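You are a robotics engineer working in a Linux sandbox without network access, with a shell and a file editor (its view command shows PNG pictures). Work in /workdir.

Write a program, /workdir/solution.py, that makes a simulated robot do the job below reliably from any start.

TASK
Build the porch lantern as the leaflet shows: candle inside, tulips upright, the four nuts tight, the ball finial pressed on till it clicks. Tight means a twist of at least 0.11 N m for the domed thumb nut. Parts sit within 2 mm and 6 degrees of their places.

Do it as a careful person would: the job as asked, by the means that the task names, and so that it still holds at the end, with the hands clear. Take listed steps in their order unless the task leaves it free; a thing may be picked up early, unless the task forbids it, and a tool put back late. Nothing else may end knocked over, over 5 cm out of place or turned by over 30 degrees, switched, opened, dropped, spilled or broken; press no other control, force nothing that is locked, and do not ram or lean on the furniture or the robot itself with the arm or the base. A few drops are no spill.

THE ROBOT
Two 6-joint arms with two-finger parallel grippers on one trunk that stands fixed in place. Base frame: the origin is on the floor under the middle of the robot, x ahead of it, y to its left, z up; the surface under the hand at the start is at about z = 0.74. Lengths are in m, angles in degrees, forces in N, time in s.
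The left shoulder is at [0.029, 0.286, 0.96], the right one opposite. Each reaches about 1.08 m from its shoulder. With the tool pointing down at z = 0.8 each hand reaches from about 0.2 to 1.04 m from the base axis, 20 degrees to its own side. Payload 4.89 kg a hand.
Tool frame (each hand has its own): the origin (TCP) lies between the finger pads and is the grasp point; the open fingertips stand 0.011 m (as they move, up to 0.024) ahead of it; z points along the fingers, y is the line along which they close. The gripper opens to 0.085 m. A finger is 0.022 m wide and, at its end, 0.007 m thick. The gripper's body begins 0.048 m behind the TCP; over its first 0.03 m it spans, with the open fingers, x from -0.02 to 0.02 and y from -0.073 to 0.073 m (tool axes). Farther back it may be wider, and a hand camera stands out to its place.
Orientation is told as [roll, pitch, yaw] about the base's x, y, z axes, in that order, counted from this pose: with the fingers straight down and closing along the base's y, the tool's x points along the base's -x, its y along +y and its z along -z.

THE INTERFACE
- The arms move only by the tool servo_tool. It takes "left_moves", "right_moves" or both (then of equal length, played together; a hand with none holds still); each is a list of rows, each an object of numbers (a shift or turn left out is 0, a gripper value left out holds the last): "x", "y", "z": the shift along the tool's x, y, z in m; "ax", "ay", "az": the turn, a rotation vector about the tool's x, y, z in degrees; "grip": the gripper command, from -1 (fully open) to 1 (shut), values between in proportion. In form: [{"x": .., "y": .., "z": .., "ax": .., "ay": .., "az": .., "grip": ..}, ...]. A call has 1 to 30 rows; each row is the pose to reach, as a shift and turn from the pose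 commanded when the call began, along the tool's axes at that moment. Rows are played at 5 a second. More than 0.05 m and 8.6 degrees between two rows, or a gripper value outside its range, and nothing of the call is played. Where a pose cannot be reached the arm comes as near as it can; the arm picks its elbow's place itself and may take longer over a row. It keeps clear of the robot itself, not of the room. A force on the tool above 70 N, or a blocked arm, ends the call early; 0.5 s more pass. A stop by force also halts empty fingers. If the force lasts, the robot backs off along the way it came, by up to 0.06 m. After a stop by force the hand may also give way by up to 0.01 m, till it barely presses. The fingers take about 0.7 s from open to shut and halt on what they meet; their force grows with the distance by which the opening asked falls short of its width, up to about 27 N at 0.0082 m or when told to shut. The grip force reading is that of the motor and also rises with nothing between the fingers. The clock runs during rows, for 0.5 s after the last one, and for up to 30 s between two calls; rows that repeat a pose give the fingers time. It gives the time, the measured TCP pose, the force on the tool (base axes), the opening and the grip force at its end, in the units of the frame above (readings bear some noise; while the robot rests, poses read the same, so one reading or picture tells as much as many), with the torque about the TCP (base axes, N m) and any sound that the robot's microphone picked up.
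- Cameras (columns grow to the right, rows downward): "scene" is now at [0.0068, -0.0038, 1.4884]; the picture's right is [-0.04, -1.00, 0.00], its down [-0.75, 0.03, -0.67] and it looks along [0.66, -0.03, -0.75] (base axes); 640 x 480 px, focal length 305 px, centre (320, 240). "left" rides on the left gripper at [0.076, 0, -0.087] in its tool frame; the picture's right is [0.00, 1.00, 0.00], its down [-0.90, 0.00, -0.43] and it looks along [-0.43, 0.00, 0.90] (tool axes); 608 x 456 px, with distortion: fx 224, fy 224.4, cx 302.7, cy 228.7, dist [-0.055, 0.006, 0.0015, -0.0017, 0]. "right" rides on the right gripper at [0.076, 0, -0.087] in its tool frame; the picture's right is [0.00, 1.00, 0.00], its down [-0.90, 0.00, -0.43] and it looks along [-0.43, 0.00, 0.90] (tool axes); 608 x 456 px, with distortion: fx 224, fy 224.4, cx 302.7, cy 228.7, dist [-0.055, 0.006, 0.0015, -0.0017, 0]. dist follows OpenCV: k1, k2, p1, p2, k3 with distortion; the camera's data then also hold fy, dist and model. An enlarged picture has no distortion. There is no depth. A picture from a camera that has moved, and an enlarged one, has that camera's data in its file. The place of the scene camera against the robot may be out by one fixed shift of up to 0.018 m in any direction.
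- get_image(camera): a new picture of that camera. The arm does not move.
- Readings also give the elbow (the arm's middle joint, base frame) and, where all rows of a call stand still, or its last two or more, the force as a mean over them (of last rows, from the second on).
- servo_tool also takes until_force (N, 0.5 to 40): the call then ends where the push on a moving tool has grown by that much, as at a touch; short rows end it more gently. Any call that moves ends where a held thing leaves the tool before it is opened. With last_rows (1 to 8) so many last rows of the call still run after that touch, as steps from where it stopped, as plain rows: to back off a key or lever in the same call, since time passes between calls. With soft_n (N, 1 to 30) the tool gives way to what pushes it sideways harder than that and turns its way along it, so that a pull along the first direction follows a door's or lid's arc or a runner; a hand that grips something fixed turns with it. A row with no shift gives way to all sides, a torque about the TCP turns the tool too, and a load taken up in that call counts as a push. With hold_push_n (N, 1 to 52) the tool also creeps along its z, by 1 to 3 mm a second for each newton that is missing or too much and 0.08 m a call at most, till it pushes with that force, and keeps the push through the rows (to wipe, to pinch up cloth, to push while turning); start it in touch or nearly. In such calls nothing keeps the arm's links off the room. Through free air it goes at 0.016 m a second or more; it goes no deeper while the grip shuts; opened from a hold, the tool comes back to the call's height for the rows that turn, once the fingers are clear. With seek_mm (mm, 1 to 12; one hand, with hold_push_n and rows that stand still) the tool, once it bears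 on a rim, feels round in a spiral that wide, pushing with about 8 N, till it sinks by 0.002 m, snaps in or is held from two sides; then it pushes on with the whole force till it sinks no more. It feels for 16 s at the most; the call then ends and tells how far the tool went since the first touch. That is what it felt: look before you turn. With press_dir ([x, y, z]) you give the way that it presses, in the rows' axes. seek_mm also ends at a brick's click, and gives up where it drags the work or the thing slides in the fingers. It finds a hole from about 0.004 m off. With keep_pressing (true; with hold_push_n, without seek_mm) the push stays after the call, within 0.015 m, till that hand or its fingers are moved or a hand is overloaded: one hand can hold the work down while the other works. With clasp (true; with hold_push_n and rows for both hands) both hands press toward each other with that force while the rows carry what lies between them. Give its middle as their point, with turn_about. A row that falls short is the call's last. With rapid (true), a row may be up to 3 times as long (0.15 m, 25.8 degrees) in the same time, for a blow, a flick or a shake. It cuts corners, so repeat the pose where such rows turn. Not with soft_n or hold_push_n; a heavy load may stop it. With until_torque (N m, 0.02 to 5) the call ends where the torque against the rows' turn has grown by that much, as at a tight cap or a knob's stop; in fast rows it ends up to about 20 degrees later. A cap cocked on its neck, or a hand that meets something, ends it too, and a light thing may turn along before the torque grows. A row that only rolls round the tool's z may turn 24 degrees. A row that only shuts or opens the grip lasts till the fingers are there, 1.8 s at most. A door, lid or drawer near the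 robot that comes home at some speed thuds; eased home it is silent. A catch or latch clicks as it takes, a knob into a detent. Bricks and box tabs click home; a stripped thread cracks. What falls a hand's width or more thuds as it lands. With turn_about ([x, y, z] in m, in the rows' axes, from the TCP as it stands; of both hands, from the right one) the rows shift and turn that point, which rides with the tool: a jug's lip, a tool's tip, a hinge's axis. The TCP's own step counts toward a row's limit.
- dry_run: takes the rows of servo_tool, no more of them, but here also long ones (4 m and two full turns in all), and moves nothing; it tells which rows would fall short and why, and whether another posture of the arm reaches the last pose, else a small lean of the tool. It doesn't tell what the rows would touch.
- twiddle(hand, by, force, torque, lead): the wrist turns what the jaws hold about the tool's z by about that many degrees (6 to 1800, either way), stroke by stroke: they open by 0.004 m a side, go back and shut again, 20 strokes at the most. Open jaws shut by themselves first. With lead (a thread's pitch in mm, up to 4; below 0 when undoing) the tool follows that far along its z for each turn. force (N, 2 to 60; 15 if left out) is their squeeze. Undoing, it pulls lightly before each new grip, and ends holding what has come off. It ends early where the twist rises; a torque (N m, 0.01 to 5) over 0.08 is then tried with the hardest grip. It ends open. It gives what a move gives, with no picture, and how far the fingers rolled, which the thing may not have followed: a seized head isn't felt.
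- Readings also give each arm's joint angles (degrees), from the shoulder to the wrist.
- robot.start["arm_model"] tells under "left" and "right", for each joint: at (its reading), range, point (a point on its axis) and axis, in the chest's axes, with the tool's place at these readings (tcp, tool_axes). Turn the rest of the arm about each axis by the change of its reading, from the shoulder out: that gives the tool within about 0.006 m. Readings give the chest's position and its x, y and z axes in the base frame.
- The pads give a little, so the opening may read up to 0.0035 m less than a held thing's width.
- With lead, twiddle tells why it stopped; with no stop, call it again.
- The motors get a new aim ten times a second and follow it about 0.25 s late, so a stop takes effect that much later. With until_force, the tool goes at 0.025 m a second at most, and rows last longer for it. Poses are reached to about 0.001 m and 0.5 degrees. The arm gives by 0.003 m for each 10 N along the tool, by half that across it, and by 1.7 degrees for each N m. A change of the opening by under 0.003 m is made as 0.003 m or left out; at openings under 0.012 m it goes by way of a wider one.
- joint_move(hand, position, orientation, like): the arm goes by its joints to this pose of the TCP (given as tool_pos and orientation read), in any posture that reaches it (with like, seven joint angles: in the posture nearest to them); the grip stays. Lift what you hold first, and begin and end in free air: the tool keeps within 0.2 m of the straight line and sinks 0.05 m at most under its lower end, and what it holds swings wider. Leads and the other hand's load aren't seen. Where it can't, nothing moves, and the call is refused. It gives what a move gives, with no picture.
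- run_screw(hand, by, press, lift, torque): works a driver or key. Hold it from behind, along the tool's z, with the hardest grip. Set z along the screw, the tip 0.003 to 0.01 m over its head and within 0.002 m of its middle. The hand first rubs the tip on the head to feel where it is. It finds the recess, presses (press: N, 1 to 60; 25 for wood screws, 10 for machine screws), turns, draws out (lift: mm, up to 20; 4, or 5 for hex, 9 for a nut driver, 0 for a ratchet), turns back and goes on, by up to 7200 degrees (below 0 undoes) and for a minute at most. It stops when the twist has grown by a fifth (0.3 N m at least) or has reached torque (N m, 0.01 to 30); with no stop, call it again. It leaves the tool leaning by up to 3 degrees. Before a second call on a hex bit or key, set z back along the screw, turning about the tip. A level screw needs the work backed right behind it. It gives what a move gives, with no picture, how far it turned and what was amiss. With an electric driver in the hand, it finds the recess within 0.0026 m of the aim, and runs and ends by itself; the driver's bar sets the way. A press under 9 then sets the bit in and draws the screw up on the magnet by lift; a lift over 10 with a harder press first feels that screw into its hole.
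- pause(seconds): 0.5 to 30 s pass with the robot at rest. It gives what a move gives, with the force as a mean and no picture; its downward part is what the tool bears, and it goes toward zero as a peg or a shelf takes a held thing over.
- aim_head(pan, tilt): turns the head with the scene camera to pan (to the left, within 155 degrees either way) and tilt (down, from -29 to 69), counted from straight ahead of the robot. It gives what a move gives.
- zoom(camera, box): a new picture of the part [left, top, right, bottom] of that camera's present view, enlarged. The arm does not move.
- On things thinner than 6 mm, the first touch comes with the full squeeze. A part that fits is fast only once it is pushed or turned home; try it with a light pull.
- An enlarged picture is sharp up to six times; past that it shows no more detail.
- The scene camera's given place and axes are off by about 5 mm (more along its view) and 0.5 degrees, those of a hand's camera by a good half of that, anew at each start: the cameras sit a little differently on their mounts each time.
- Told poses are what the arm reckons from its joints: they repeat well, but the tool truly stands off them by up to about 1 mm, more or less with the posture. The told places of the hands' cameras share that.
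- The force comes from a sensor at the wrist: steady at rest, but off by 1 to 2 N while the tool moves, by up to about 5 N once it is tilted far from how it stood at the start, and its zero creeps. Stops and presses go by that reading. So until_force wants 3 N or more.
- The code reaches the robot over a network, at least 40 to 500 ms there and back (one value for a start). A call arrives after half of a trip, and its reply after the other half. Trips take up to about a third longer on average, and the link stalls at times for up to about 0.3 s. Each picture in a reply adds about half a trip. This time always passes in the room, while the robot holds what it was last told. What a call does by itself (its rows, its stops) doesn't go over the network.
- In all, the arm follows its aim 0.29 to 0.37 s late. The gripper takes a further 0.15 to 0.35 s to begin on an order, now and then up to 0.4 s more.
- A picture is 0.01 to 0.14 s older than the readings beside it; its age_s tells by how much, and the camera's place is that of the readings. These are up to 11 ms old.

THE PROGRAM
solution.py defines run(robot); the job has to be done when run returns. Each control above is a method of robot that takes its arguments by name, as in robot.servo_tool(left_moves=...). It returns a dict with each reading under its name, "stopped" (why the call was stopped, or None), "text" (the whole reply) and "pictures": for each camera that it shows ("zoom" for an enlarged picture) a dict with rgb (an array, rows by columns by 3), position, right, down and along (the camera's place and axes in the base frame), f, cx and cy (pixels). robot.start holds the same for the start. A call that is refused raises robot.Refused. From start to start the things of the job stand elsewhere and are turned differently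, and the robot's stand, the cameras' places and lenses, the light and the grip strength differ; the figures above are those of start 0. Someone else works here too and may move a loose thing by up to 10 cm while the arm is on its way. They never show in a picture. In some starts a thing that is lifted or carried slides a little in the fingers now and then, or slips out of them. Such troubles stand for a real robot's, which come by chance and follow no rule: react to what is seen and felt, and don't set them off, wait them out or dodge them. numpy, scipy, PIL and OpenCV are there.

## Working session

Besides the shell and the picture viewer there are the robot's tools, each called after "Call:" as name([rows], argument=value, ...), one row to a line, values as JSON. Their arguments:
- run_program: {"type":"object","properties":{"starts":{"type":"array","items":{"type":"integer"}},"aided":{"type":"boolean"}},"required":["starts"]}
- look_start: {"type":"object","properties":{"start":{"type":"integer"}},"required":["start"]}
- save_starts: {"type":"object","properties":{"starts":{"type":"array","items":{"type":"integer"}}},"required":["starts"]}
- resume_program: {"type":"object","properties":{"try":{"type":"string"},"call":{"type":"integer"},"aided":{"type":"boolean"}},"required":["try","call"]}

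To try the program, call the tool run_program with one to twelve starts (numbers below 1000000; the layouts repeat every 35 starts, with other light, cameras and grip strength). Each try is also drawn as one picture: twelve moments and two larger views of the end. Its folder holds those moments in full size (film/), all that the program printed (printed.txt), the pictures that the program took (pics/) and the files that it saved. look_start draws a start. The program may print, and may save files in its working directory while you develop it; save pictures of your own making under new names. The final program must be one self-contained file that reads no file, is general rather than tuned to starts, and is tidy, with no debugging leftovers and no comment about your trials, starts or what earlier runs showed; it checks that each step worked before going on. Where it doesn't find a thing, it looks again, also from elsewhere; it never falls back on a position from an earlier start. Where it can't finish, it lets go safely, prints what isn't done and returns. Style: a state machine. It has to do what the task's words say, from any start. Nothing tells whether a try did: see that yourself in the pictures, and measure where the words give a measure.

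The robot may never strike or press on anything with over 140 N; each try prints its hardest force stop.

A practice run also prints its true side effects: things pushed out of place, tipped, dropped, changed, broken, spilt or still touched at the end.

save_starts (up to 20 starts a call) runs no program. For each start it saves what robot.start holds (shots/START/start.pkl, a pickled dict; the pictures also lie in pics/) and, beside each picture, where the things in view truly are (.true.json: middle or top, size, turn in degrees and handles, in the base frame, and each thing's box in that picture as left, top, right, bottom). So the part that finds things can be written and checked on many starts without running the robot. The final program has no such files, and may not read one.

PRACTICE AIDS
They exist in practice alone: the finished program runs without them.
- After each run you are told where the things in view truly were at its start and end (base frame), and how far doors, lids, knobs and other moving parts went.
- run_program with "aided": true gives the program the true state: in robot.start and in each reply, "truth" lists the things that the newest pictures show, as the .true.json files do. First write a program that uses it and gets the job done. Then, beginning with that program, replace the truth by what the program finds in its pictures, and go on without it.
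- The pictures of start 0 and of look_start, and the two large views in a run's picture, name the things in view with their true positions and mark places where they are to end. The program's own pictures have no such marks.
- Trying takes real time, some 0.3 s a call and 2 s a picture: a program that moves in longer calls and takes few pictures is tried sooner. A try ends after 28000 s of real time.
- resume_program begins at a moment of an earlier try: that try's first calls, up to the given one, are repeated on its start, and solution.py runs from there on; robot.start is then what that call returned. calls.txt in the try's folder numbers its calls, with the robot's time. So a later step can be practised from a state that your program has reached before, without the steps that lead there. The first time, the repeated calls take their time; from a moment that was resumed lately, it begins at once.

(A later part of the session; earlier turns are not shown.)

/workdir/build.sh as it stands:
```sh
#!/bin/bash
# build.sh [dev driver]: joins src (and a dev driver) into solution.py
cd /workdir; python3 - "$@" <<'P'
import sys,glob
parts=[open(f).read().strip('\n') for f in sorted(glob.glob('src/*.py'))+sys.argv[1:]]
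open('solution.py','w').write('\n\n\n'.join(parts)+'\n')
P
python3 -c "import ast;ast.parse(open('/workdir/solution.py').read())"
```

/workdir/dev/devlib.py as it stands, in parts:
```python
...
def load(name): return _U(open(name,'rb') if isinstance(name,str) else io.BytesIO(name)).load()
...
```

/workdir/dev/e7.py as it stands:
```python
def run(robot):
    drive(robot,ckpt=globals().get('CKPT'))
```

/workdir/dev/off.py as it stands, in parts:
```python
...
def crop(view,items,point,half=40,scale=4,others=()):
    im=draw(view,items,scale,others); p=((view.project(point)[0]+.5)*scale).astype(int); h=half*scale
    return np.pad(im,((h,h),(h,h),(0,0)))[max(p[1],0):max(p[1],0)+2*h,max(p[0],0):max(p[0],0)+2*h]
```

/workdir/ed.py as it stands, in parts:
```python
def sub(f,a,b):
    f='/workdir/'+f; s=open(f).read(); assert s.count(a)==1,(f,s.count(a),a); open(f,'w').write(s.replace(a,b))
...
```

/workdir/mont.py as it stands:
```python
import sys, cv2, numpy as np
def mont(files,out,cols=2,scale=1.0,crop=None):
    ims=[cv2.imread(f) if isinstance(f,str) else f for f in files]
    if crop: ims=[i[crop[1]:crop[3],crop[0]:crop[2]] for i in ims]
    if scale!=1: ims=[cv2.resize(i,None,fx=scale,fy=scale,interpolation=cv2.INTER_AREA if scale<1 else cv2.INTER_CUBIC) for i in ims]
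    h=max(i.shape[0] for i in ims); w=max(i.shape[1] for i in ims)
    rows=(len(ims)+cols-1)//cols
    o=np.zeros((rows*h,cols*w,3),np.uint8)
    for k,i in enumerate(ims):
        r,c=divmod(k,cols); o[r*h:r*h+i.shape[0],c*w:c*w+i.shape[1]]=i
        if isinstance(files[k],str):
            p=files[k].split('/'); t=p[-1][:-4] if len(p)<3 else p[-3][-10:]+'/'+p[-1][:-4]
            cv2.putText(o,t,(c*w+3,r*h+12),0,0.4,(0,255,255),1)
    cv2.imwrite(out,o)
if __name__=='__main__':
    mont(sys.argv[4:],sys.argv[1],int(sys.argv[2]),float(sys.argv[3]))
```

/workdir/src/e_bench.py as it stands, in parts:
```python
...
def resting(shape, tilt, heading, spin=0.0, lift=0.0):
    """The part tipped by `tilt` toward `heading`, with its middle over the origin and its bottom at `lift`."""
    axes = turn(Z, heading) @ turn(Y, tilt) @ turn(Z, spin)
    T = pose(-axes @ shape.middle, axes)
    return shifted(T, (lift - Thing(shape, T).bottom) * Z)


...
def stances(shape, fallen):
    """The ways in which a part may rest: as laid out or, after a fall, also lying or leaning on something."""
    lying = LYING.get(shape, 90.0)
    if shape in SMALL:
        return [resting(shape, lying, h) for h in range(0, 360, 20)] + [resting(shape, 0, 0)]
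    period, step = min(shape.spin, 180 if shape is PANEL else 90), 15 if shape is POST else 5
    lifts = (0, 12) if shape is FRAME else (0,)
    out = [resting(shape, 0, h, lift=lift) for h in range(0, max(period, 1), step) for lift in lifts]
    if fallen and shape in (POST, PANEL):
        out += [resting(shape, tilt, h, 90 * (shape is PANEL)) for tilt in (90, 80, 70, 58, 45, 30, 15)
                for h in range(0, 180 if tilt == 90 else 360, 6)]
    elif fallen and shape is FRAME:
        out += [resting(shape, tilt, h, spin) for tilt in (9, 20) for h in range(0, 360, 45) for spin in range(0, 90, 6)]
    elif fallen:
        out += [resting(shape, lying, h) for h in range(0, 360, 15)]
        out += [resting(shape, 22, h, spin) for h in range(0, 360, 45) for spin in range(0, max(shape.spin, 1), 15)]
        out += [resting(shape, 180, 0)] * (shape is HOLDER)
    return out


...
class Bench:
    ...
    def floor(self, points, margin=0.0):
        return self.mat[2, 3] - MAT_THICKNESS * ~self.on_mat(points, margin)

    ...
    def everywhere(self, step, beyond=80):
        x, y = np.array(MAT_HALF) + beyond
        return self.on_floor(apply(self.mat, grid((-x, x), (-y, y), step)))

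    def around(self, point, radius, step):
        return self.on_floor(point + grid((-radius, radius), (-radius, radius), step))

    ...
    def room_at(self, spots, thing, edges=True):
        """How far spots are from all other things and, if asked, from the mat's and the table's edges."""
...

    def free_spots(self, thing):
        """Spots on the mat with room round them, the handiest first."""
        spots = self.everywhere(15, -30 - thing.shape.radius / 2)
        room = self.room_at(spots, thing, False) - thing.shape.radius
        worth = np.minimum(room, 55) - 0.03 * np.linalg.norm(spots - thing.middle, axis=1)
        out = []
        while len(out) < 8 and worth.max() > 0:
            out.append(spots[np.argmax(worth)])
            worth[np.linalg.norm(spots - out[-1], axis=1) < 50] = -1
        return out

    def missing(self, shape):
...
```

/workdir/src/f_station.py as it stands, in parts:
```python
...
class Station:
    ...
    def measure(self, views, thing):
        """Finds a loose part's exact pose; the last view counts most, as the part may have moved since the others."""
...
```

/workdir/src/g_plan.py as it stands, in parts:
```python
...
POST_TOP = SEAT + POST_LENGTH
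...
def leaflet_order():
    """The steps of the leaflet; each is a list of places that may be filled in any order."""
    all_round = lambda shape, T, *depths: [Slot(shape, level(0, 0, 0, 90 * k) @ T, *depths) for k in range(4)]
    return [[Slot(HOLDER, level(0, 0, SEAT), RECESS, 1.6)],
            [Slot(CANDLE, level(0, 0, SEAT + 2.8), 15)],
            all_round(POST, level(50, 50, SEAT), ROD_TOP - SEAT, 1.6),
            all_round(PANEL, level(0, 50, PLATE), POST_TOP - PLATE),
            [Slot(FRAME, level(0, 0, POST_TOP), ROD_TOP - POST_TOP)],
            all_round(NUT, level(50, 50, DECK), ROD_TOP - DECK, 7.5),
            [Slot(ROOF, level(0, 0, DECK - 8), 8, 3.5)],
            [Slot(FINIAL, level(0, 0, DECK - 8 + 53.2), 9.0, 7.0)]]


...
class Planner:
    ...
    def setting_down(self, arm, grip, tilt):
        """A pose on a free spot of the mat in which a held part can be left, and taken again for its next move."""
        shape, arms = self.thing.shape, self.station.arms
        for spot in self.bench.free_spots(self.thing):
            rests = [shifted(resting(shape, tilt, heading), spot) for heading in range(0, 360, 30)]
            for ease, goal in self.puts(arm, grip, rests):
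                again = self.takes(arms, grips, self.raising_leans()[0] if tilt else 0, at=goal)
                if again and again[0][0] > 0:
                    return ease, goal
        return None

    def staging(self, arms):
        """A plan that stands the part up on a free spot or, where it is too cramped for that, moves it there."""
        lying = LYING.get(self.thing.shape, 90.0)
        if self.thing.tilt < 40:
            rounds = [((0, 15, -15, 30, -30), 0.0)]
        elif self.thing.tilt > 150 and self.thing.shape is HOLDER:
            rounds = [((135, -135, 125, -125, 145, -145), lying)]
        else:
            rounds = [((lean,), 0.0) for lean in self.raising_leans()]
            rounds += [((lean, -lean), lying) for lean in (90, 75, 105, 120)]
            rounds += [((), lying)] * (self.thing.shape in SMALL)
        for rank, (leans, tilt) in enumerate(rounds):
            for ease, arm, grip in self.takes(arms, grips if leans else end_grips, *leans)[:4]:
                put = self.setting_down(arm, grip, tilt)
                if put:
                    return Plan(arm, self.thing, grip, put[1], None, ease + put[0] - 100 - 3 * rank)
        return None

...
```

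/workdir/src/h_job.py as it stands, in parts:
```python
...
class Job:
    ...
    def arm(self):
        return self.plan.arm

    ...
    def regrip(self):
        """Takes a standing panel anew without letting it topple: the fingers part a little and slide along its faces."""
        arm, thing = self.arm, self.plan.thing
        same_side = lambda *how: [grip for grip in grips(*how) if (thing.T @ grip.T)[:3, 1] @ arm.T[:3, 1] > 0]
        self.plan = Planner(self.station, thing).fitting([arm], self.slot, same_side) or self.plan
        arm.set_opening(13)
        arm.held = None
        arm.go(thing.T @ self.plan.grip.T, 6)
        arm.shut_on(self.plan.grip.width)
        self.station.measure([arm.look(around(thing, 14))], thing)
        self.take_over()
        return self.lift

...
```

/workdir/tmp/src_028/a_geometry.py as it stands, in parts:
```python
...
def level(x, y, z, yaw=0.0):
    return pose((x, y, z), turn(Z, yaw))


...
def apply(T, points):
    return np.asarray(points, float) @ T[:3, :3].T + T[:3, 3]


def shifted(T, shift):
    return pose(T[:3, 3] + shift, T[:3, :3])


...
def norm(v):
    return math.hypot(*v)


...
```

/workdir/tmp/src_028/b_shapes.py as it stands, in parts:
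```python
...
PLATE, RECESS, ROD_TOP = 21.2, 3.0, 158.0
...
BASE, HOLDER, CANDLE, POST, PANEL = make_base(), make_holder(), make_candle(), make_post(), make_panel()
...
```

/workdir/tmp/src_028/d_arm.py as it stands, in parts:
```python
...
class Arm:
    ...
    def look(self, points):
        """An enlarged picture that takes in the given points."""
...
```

```bash
cd /workdir; cat dev/off.py; cat dev/t_fall.py; ls runs/029_start71/k0[0-2]* | grep jpg | tr '\n' ' '; grep -n "found a holder\|found a candle" runs/029_start7*/log.txt | cut -c1-140 | awk -F: '{c[$1]++; if (c[$1]<=5) print}'
```

```text
import sys,glob,pickle,os
sys.path.insert(0,'/workdir')
from mont import mont
for _f in sorted(glob.glob('/workdir/src/*.py'))+['/workdir/dev/devlib.py']: exec(compile(open(_f).read(),_f,'exec'))
def draw(view,items,scale=1,others=()):
    im=cv2.resize(view.rgb[:,:,::-1],None,fx=scale,fy=scale,interpolation=cv2.INTER_CUBIC).copy()
    for sh,T in items:
        l,px,n=outline(view,sh,T,others)
        for p in px:
            q=(p+.5)*scale-.5; cv2.circle(im,(int(round(q[0]*16)),int(round(q[1]*16))),14,(255,0,255),-1,cv2.LINE_AA,4)
    return im
import json
def picture(run,call):
    d=f'/workdir/runs/{run}'
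    calls=[int(l.split()[0]) for l in open(d+'/calls.txt') if 'zoom' in l]
    fs=sorted(glob.glob(d+'/pics/*_zoom.json'),key=lambda f:int(os.path.basename(f).split('_')[0])); f=fs[calls.index(call)-len(calls)]
    p=json.load(open(f)); p['rgb']=cv2.imread(f[:-4]+'png')[:,:,::-1]; return p
def ck(run,n): return load(glob.glob(f'/workdir/runs/{run}/ck{n:04d}_*')[0])[0]
def shot(run,call,arm,opening=None):
    v=View(picture(run,call),arm.correction,arm.offset); v.tool=v.told@inverse(arm.mount)
    v.blockers=[(fingers(round(arm.opening if opening is None else opening))+HAND[:1],v.tool,1.5)]; return v
def crop(view,items,point,half=40,scale=4,others=()):
    im=draw(view,items,scale,others); p=((view.project(point)[0]+.5)*scale).astype(int); h=half*scale
    return np.pad(im,((h,h),(h,h),(0,0)))[max(p[1],0):max(p[1],0)+2*h,max(p[0],0):max(p[0],0)+2*h]
from off import *
import time
run=sys.argv[1]; n=int(sys.argv[2]); ks=[int(a) for a in sys.argv[4:]]; sh=globals()[sys.argv[3]]
job=load(f"/workdir/runs/{run}/ck{n:04d}_choose.pkl")[0]; b=job.bench
views=[load(f'/workdir/runs/{run}/k{k:03d}.pkl')[0] for k in ks]
for v in views: v.cache={}
print([t.shape.name for t in b.loose],[t.middle for t in b.lost],b.missing(sh))
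spot=b.lost[0].middle*(1,1,0)+b.mat[2,3]*Z if b.lost else b.base[:3,3]
t=time.time()
for f in b.sightings(views,sh,b.around(spot,150,step_for(sh)),step_for(sh),1,True): print(Thing(sh,f.T).middle,Thing(sh,f.T).tilt,f.score,f.colour,f.count,f.merit)
print(time.time()-t)
b.search(views,sh,b.around(spot,150,step_for(sh)),True)
th=b.loose[-1]
cv2.imwrite('/workdir/tmp/m.png',np.hstack([draw(v,[(sh,th.T)],1,b.screens(th)) for v in views]))
t=time.time()
p=Planner(job.station,th).plan(job.station.arms,job.slot); print(p and (p.arm.side,desc(p.grip.T),desc(p.goal),p.worth),time.time()-t)
runs/029_start71/k000_holder.jpg runs/029_start71/k001_holder.jpg runs/029_start71/k002_holder.jpg runs/029_start71/k003_holder.jpg runs/029_start71/k004_holder.jpg runs/029_start71/k005_holder.jpg runs/029_start71/k006_holder.jpg runs/029_start71/k007_holder.jpg runs/029_start71/k008_holder.jpg runs/029_start71/k009_holder.jpg runs/029_start71/k010_holder.jpg runs/029_start71/k011_holder.jpg runs/029_start71/k012_holder.jpg runs/029_start71/k013_holder.jpg runs/029_start71/k014_holder.jpg runs/029_start71/k015_holder.jpg runs/029_start71/k016_holder.jpg runs/029_start71/k017_holder.jpg runs/029_start71/k018_holder.jpg runs/029_start71/k019_holder.jpg runs/029_start71/k020_holder.jpg runs/029_start71/k021_holder.jpg runs/029_start71/k022_holder.jpg runs/029_start71/k023_holder.jpg runs/029_start71/k024_holder.jpg runs/029_start71/k025_holder.jpg runs/029_start71/k026_holder.jpg runs/029_start71/k027_candle.jpg runs/029_start71/k028_candle.jpg runs/029_start71/k029_candle.jpg runs/029_start70/log.txt:14:  . found a candle [508.   47.9 780. ] tilt 0.03 merit 0.75
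runs/029_start70/log.txt:15:  . found a holder [ 538.6 -293.4  757.7] tilt 0.01 merit 0.71
runs/029_start70/log.txt:53:  . found a holder [ 559.5 -260.4  757.6] tilt 180.0 merit 0.84
runs/029_start70/log.txt:75:  . found a holder [ 559.5 -260.3  757.6] tilt 180.0 merit 0.8
runs/029_start70/log.txt:97:  . found a holder [ 559.8 -260.3  757.6] tilt 180.0 merit 0.82
runs/029_start71/log.txt:14:  . found a candle [ 433.4 -186.2  780.4] tilt 0.01 merit 0.71
runs/029_start71/log.txt:15:  . found a holder [ 528.6 -231.2  758.1] tilt 0.01 merit 0.68
runs/029_start71/log.txt:53:  . found a holder [ 528.5 -230.3  758.1] tilt 180.0 merit 0.78
runs/029_start71/log.txt:75:  . found a holder [ 528.6 -230.2  758.1] tilt 180.0 merit 0.8
runs/029_start71/log.txt:97:  . found a holder [ 528.6 -230.2  758.1] tilt 180.0 merit 0.77
runs/029_start72/log.txt:14:  . found a candle [ 289.1 -241.7  779.7] tilt 0.02 merit 0.79
runs/029_start72/log.txt:15:  . found a holder [ 399.1 -376.4  757.5] tilt 0.01 merit 0.72
runs/029_start72/log.txt:53:  . found a holder [ 417.3 -327.5  757.4] tilt 180.0 merit 0.82
runs/029_start72/log.txt:75:  . found a holder [ 417.1 -327.4  757.4] tilt 180.0 merit 0.79
runs/029_start72/log.txt:97:  . found a holder [ 417.3 -327.6  757.4] tilt 180.0 merit 0.77
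runs/029_start73/log.txt:14:  . found a candle [299.8 -56.  779.7] tilt 0.04 merit 0.74
runs/029_start73/log.txt:15:  . found a holder [ 352.5 -238.9  757.3] tilt 0.01 merit 0.72
runs/029_start73/log.txt:53:  . found a holder [ 378.  -212.7  757.2] tilt 180.0 merit 0.77
runs/029_start73/log.txt:75:  . found a holder [ 378.1 -212.6  757.2] tilt 180.0 merit 0.77
runs/029_start73/log.txt:97:  . found a holder [ 378.2 -212.6  757.2] tilt 180.0 merit 0.77
runs/029_start74/log.txt:14:  . found a candle [ 380.2 -284.2  779.9] tilt 0.01 merit 0.68
runs/029_start74/log.txt:15:  . found a holder [ 654.9 -382.9  754.9] tilt 15.7 merit 0.75
runs/029_start74/log.txt:53:  . found a holder [688.7 -85.4 749.6] tilt 0.01 merit 0.64
runs/029_start74/log.txt:111:  . found a candle [ 429.9 -277.2  767.8] tilt 90.0 merit 0.8
runs/029_start76/log.txt:14:  . found a candle [368.7 149.7 779.9] tilt 0.0 merit 0.78
runs/029_start76/log.txt:15:  . found a holder [ 436.7 -304.4  757.6] tilt 0.0 merit 0.68
runs/029_start76/log.txt:54:  . found a holder [542.  -98.5 771.3] tilt 107.15 merit 0.74
runs/029_start76/log.txt:77:  . found a holder [542.  -98.5 771.6] tilt 70.17 merit 0.74
runs/029_start76/log.txt:100:  . found a holder [541.8 -98.6 771.8] tilt 107.84 merit 0.75
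runs/029_start77/log.txt:14:  . found a candle [ 519.4 -226.9  779.6] tilt 0.0 merit 0.77
runs/029_start77/log.txt:15:  . found a holder [ 633.4 -332.7  757.4] tilt 0.0 merit 0.69
runs/029_start77/log.txt:54:  . found a holder [ 688.8 -109.8  770.4] tilt 90.0 merit 0.91
runs/029_start77/log.txt:95:  . found a holder [ 688.8 -109.9  770.4] tilt 90.0 merit 0.91
runs/029_start77/log.txt:117:  . found a holder [ 688.8 -109.8  770.4] tilt 90.0 merit 0.92
runs/029_start78/log.txt:14:  . found a candle [ 373.8 -257.3  779.6] tilt 0.01 merit 0.74
runs/029_start78/log.txt:15:  . found a holder [ 438.6 -333.3  757.3] tilt 0.0 merit 0.73
runs/029_start78/log.txt:53:  . found a holder [ 458.8 -304.7  757.3] tilt 180.0 merit 0.8
runs/029_start78/log.txt:75:  . found a holder [ 458.8 -304.7  757.3] tilt 180.0 merit 0.81
runs/029_start78/log.txt:97:  . found a holder [ 458.9 -304.8  757.3] tilt 180.0 merit 0.83
```

```bash
cd /workdir/dev; cat > t_h.py <<'E'
from off import *
ims=[]
for run,ks in (('029_start70',(3,4)),('029_start72',(3,4)),('029_start76',(3,4)),('029_start77',(3,4)),('029_start70',(0,1))):
    for k in ks:
        v,items,others=load(f'/workdir/runs/{run}/k{k:03d}.pkl'); v.cache={}
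        sh,T=items[0]
        r=int(v.f*32/norm(v.eye-T[:3,3])); c=crop(v,[],apply(T,sh.middle),r,1)
        ims.append(cv2.resize(c,(240,240),interpolation=cv2.INTER_CUBIC))
cv2.imwrite('/workdir/tmp/m.png',np.vstack([np.hstack(ims[:5]),np.hstack(ims[5:])]))
E
python3 t_h.py
```

```text
(no output)
```

View /workdir/tmp/m.png

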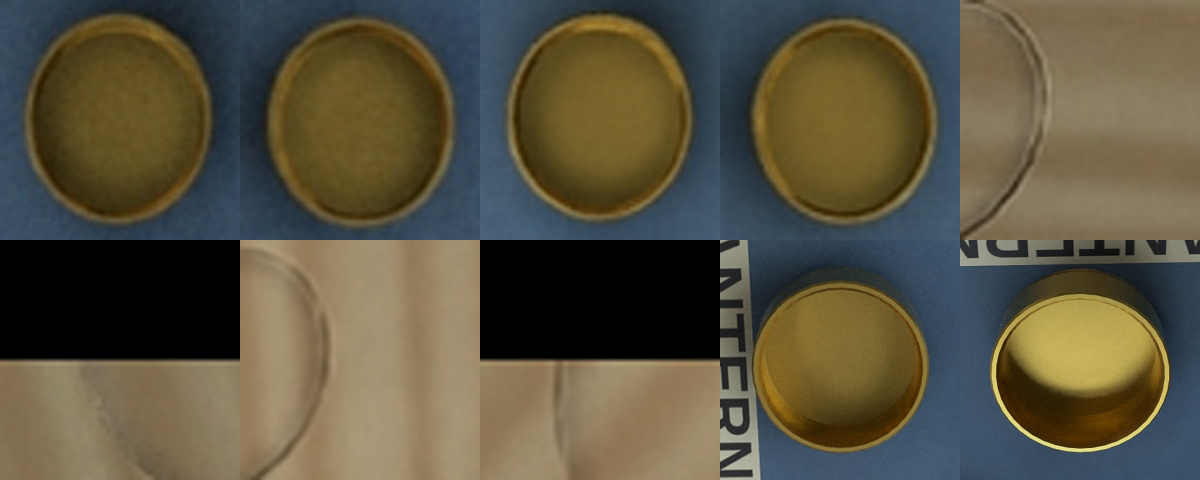

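```bash
cd /workdir; python3 - <<'E'
from ed import *
sub('src/e_bench.py','''        out += [resting(shape, 180, 0)] * (shape is HOLDER)\n''','')
sub('src/g_plan.py','''        elif self.thing.tilt > 150 and self.thing.shape is HOLDER:
            rounds = [((135, -135, 125, -125, 145, -145), lying)]
''','')
sub('src/e_bench.py','''    def free_spots(self, thing):
        """Spots on the mat with room round them, the handiest first."""
        spots = self.everywhere(15, -30 - thing.shape.radius / 2)
        room = self.room_at(spots, thing, False) - thing.shape.radius
        worth = np.minimum(room, 55) - 0.03 * np.linalg.norm(spots - thing.middle, axis=1)
        out = []
        while len(out) < 8 and worth.max() > 0:
            out.append(spots[np.argmax(worth)])
            worth[np.linalg.norm(spots - out[-1], axis=1) < 50] = -1
        return out
''','''    def free_spots(self, thing, tilt):
        """Spots on the mat with room round them for a part with the given tilt, the handiest first."""
        radius = np.linalg.norm(apply(resting(thing.shape, tilt, 0), thing.shape.corners)[:, :2], axis=1).max()
        spots = self.everywhere(15, -30 - radius / 2)
        room = self.room_at(spots, thing, False) - radius
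        worth = np.where(room > 4, np.minimum(room, 55) - 0.03 * np.linalg.norm(spots - thing.middle, axis=1), -np.inf)
        out = []
        while len(out) < 8 and worth.max() > -np.inf:
            out.append(spots[np.argmax(worth)])
            worth[np.linalg.norm(spots - out[-1], axis=1) < 50] = -np.inf
        return out
''')
sub('src/g_plan.py','self.bench.free_spots(self.thing):','self.bench.free_spots(self.thing, tilt):')
sub('src/h_job.py','''        self.station.measure([arm.look(around(thing, 14))], thing)
''','''        self.station.measure([arm.look(around(thing, 14))], thing)
        thing.T = shifted(thing.T, (self.bench.floor(thing.middle) - thing.bottom) * Z)
''')
sub('src/g_plan.py','all_round(PANEL, level(0, 50, PLATE), POST_TOP - PLATE),','all_round(PANEL, level(0, 50, PLATE), POST_TOP - PLATE, 7.0),')
E
cd dev; cat > t_s.py <<'E'
from off import *
job=load('/workdir/runs/029_start70/ck0403_align.pkl')[0]
planner,grip=job.planner()
print(job.bench.free_spots(planner.thing,0.0))
print(planner.setting_down(job.arm,grip,0.0))
E
python3 t_s.py; cd ..; grep -n "regrip" -A3 runs/029_start7*/log.txt | grep "measure\|held" | cut -c1-150
```

```text
[array([ 737.91, -288.01,  748.81]), array([ 602.89, -258.11,  748.81]), array([572.6 , 161.87, 748.81]), array([737.74, -48.01, 748.81]), array([737.7 ,  11.99, 748.81]), array([ 662.89, -258.07,  748.81]), array([542.63, 116.85, 748.81]), array([737.66,  71.99, 748.81])]
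(np.float64(6.545465591598935), array([[   1.  ,    0.  ,    0.  ,  737.91],
       [   0.  ,    1.  ,    0.  , -288.01],
       [   0.  ,    0.  ,    1.  ,  748.81],
       [   0.  ,    0.  ,    0.  ,    1.  ]]))
runs/029_start70/log.txt-761-  . measure panel [ 620.01 -149.35  748.8    -0.     -0.     90.15] 0.93 0.8 39
runs/029_start70/log.txt-763-  . held SLID [-0.09 -0.03 19.29 -0.18  0.03 -0.01] 0.94 0.82 45 0.7 0.94
runs/029_start70/log.txt-767-  . measure panel [ 619.49 -149.32  748.8    -0.01   -0.     90.68] 0.93 0.81 40
runs/029_start70/log.txt-769-  . held  [ 0.   -0.03  0.    0.    0.04  0.02] 0.92 0.8 43 0.92 0.92
runs/029_start71/log.txt-767-  . measure panel [ 511.44 -107.66  749.31   -0.01   -0.01   90.81] 0.94 1.0 40
runs/029_start71/log.txt-769-  . held  [ 0.   -0.04  0.03 -0.02 -0.09  0.1 ] 0.88 1.0 39 0.88 0.92
runs/029_start71/log.txt-802-  . measure panel [ 450.34 -261.24  749.31   -0.     -0.01   -0.22] 0.93 0.97 39
runs/029_start71/log.txt-804-  . held  [-0.   -0.04  0.05 -0.02 -0.02  0.03] 0.92 0.96 39 0.92 0.94
runs/029_start71/log.txt-859-  . measure panel [ 450.77 -260.74  749.31    0.01   -0.     -0.35] 0.93 0.94 38
runs/029_start71/log.txt-861-  . held  [-0.11  0.01  0.03 -0.04 -0.13  0.02] 0.91 0.95 39 0.91 0.93
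runs/029_start72/log.txt-488-  . measure panel [ 416.99 -202.31  748.63    0.     -0.     89.95] 0.95 0.93 40
runs/029_start72/log.txt-490-  . held  [ 0.02  0.01  0.03 -0.01 -0.01  0.01] 0.91 0.95 39 0.91 0.93
runs/029_start72/log.txt-523-  . measure panel [ 382.49 -354.65  748.63   -0.01   -0.      0.03] 0.96 0.82 42
runs/029_start72/log.txt-525-  . held  [-0.02  0.    0.02  0.11 -0.03  0.06] 0.92 0.81 41 0.92 0.93
runs/029_start72/log.txt-580-  . measure panel [ 353.24 -354.54  748.62   -0.01   -0.      0.16] 0.94 0.84 42
runs/029_start72/log.txt-582-  . held  [ 0.   -0.03  0.04  0.07 -0.06  0.02] 0.94 0.84 42 0.94 0.94
runs/029_start73/log.txt-514-  . measure panel [ 378.8  -241.33  748.39   -0.03   -0.     -0.34] 0.95 0.89 49
runs/029_start73/log.txt-516-  . held  [-0.02  0.05  0.03  0.   -0.04 -0.07] 0.9 0.86 51 0.9 0.91
runs/029_start73/log.txt-571-  . measure panel [ 379.34 -241.53  748.39    0.09    0.      0.04] 0.91 0.87 55
runs/029_start73/log.txt-573-  . held  [-0.03 -0.05  0.03 -0.14 -0.02 -0.01] 0.91 0.88 57 0.91 0.92
runs/029_start74/log.txt-278-  . measure panel [ 462.99 -186.01  753.06   -3.13   -0.37   91.04] 0.76 0.98 40
runs/029_start74/log.txt-280-  . held  [ 0.   -0.2  -0.07 -0.09  0.05  0.29] 0.8 1.0 49 0.8 0.83
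runs/029_start74/log.txt-444-  . measure panel [ 402.98 -339.41  748.8     0.07    0.01    0.04] 0.85 0.85 55
runs/029_start74/log.txt-446-  . held  [-0.04 -0.09 -0.01 -0.26  0.02 -0.01] 0.88 0.87 56 0.88 0.89
runs/029_start74/log.txt-479-  . measure panel [ 400.82 -339.07  748.8     0.06    0.01   -0.01] 0.81 0.9 53
runs/029_start74/log.txt-481-  . held  [ 0.03 -0.06 -0.02 -0.25  0.05 -0.05] 0.85 0.92 55 0.85 0.85
runs/029_start74/log.txt-536-  . measure panel [ 400.57 -339.54  748.8     0.01    0.      0.01] 0.84 0.93 54
runs/029_start74/log.txt-538-  . held  [ 0.02  0.01 -0.01 -0.04  0.05 -0.07] 0.87 0.94 56 0.87 0.88
runs/029_start76/log.txt-568-  . measure panel [469.91 -99.95 748.68  -0.01   0.    89.98] 0.95 1.0 40
runs/029_start76/log.txt-570-  . held  [ 0.04 -0.04  0.01  0.11  0.02  0.11] 0.9 1.0 40 0.9 0.93
runs/029_start76/log.txt-603-  . measure panel [ 422.54 -253.74  748.68    0.01    0.      0.26] 0.95 0.9 41
runs/029_start76/log.txt-605-  . held  [-0.03  0.01  0.02 -0.06  0.02  0.05] 0.94 0.9 41 0.94 0.96
runs/029_start76/log.txt-660-  . measure panel [ 481.65 -254.31  748.68   -0.01    0.     -0.25] 0.95 0.93 40
runs/029_start76/log.txt-662-  . held  [-0.01  0.    0.02  0.09  0.02  0.08] 0.95 0.93 40 0.95 0.97
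runs/029_start77/log.txt-519-  . measure panel [ 618.64 -137.64  748.51    0.01    0.     88.96] 0.94 1.0 42
runs/029_start77/log.txt-521-  . held  [ 0.2  -0.05  0.05 -0.08 -0.06  0.06] 0.9 1.0 43 0.9 0.91
runs/029_start77/log.txt-554-  . measure panel [ 568.45 -291.27  748.51    0.01   -0.      0.13] 0.94 0.92 41
runs/029_start77/log.txt-556-  . held  [-0.06 -0.01  0.03 -0.06 -0.03 -0.02] 0.93 0.92 41 0.93 0.95
runs/029_start77/log.txt-611-  . measure panel [ 568.82 -289.96  748.51   -0.01   -0.      0.21] 0.94 0.93 42
runs/029_start77/log.txt-613-  . held  [-0.04 -0.04  0.04 -0.01 -0.06  0.02] 0.92 0.93 41 0.92 0.95
runs/029_start78/log.txt-506-  . measure panel [ 465.85 -210.89  748.5     0.     -0.     90.06] 0.92 0.97 37
runs/029_start78/log.txt-508-  . held  [-0.02  0.01  0.01  0.06  0.02  0.  ] 0.86 0.98 37 0.86 0.88
runs/029_start78/log.txt-541-  . measure panel [ 404.01 -363.98  748.5    -0.01   -0.      0.13] 0.93 0.84 39
runs/029_start78/log.txt-543-  . held  [-0.05 -0.04  0.05  0.09 -0.07 -0.  ] 0.92 0.83 39 0.92 0.93
runs/029_start78/log.txt-598-  . measure panel [ 402.05 -363.96  748.5    -0.01    0.01   -0.05] 0.91 0.89 35
runs/029_start78/log.txt-600-  . held  [-0.03 -0.04  0.04  0.07  0.11  0.01] 0.9 0.88 35 0.9 0.94
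```

```bash
cd /workdir/dev; (time OMP_NUM_THREADS=1 timeout 550 python3 fake.py 0 3 9 13 21 24 2>&1 | tail -20) 2>&1 | cut -c1-200; cd ..; ./build.sh dev/devlib.py dev/e7.py
```

```text
0 | 0 | base | [615.  -6.  87.] | rows | 4062 | grasps | 25 | 26s |  [1362] leave panel left | # the lantern is built
3 | 0 | base | [474.  73. -89.] | rows | 4139 | grasps | 26 | 29s | # the lantern is built
9 | 0 | base | [485. 110. -90.] | rows | 4250 | grasps | 27 | 29s |  [469] leave holder left | # the lantern is built
13 | 0 | base | [ 421.  -51. -114.] | rows | 4064 | grasps | 25 | 34s | # the lantern is built
21 | 0 | base | [634. -63.  88.] | rows | 4044 | grasps | 25 | 32s |  [1237] leave post left | # the lantern is built
24 | 0 | base | [ 442.   38. -112.] | rows | 4271 | grasps | 26 | 34s |  [477] leave holder right | # the lantern is built

real	3m5.123s
user	3m5.016s
sys	0m0.050s
```

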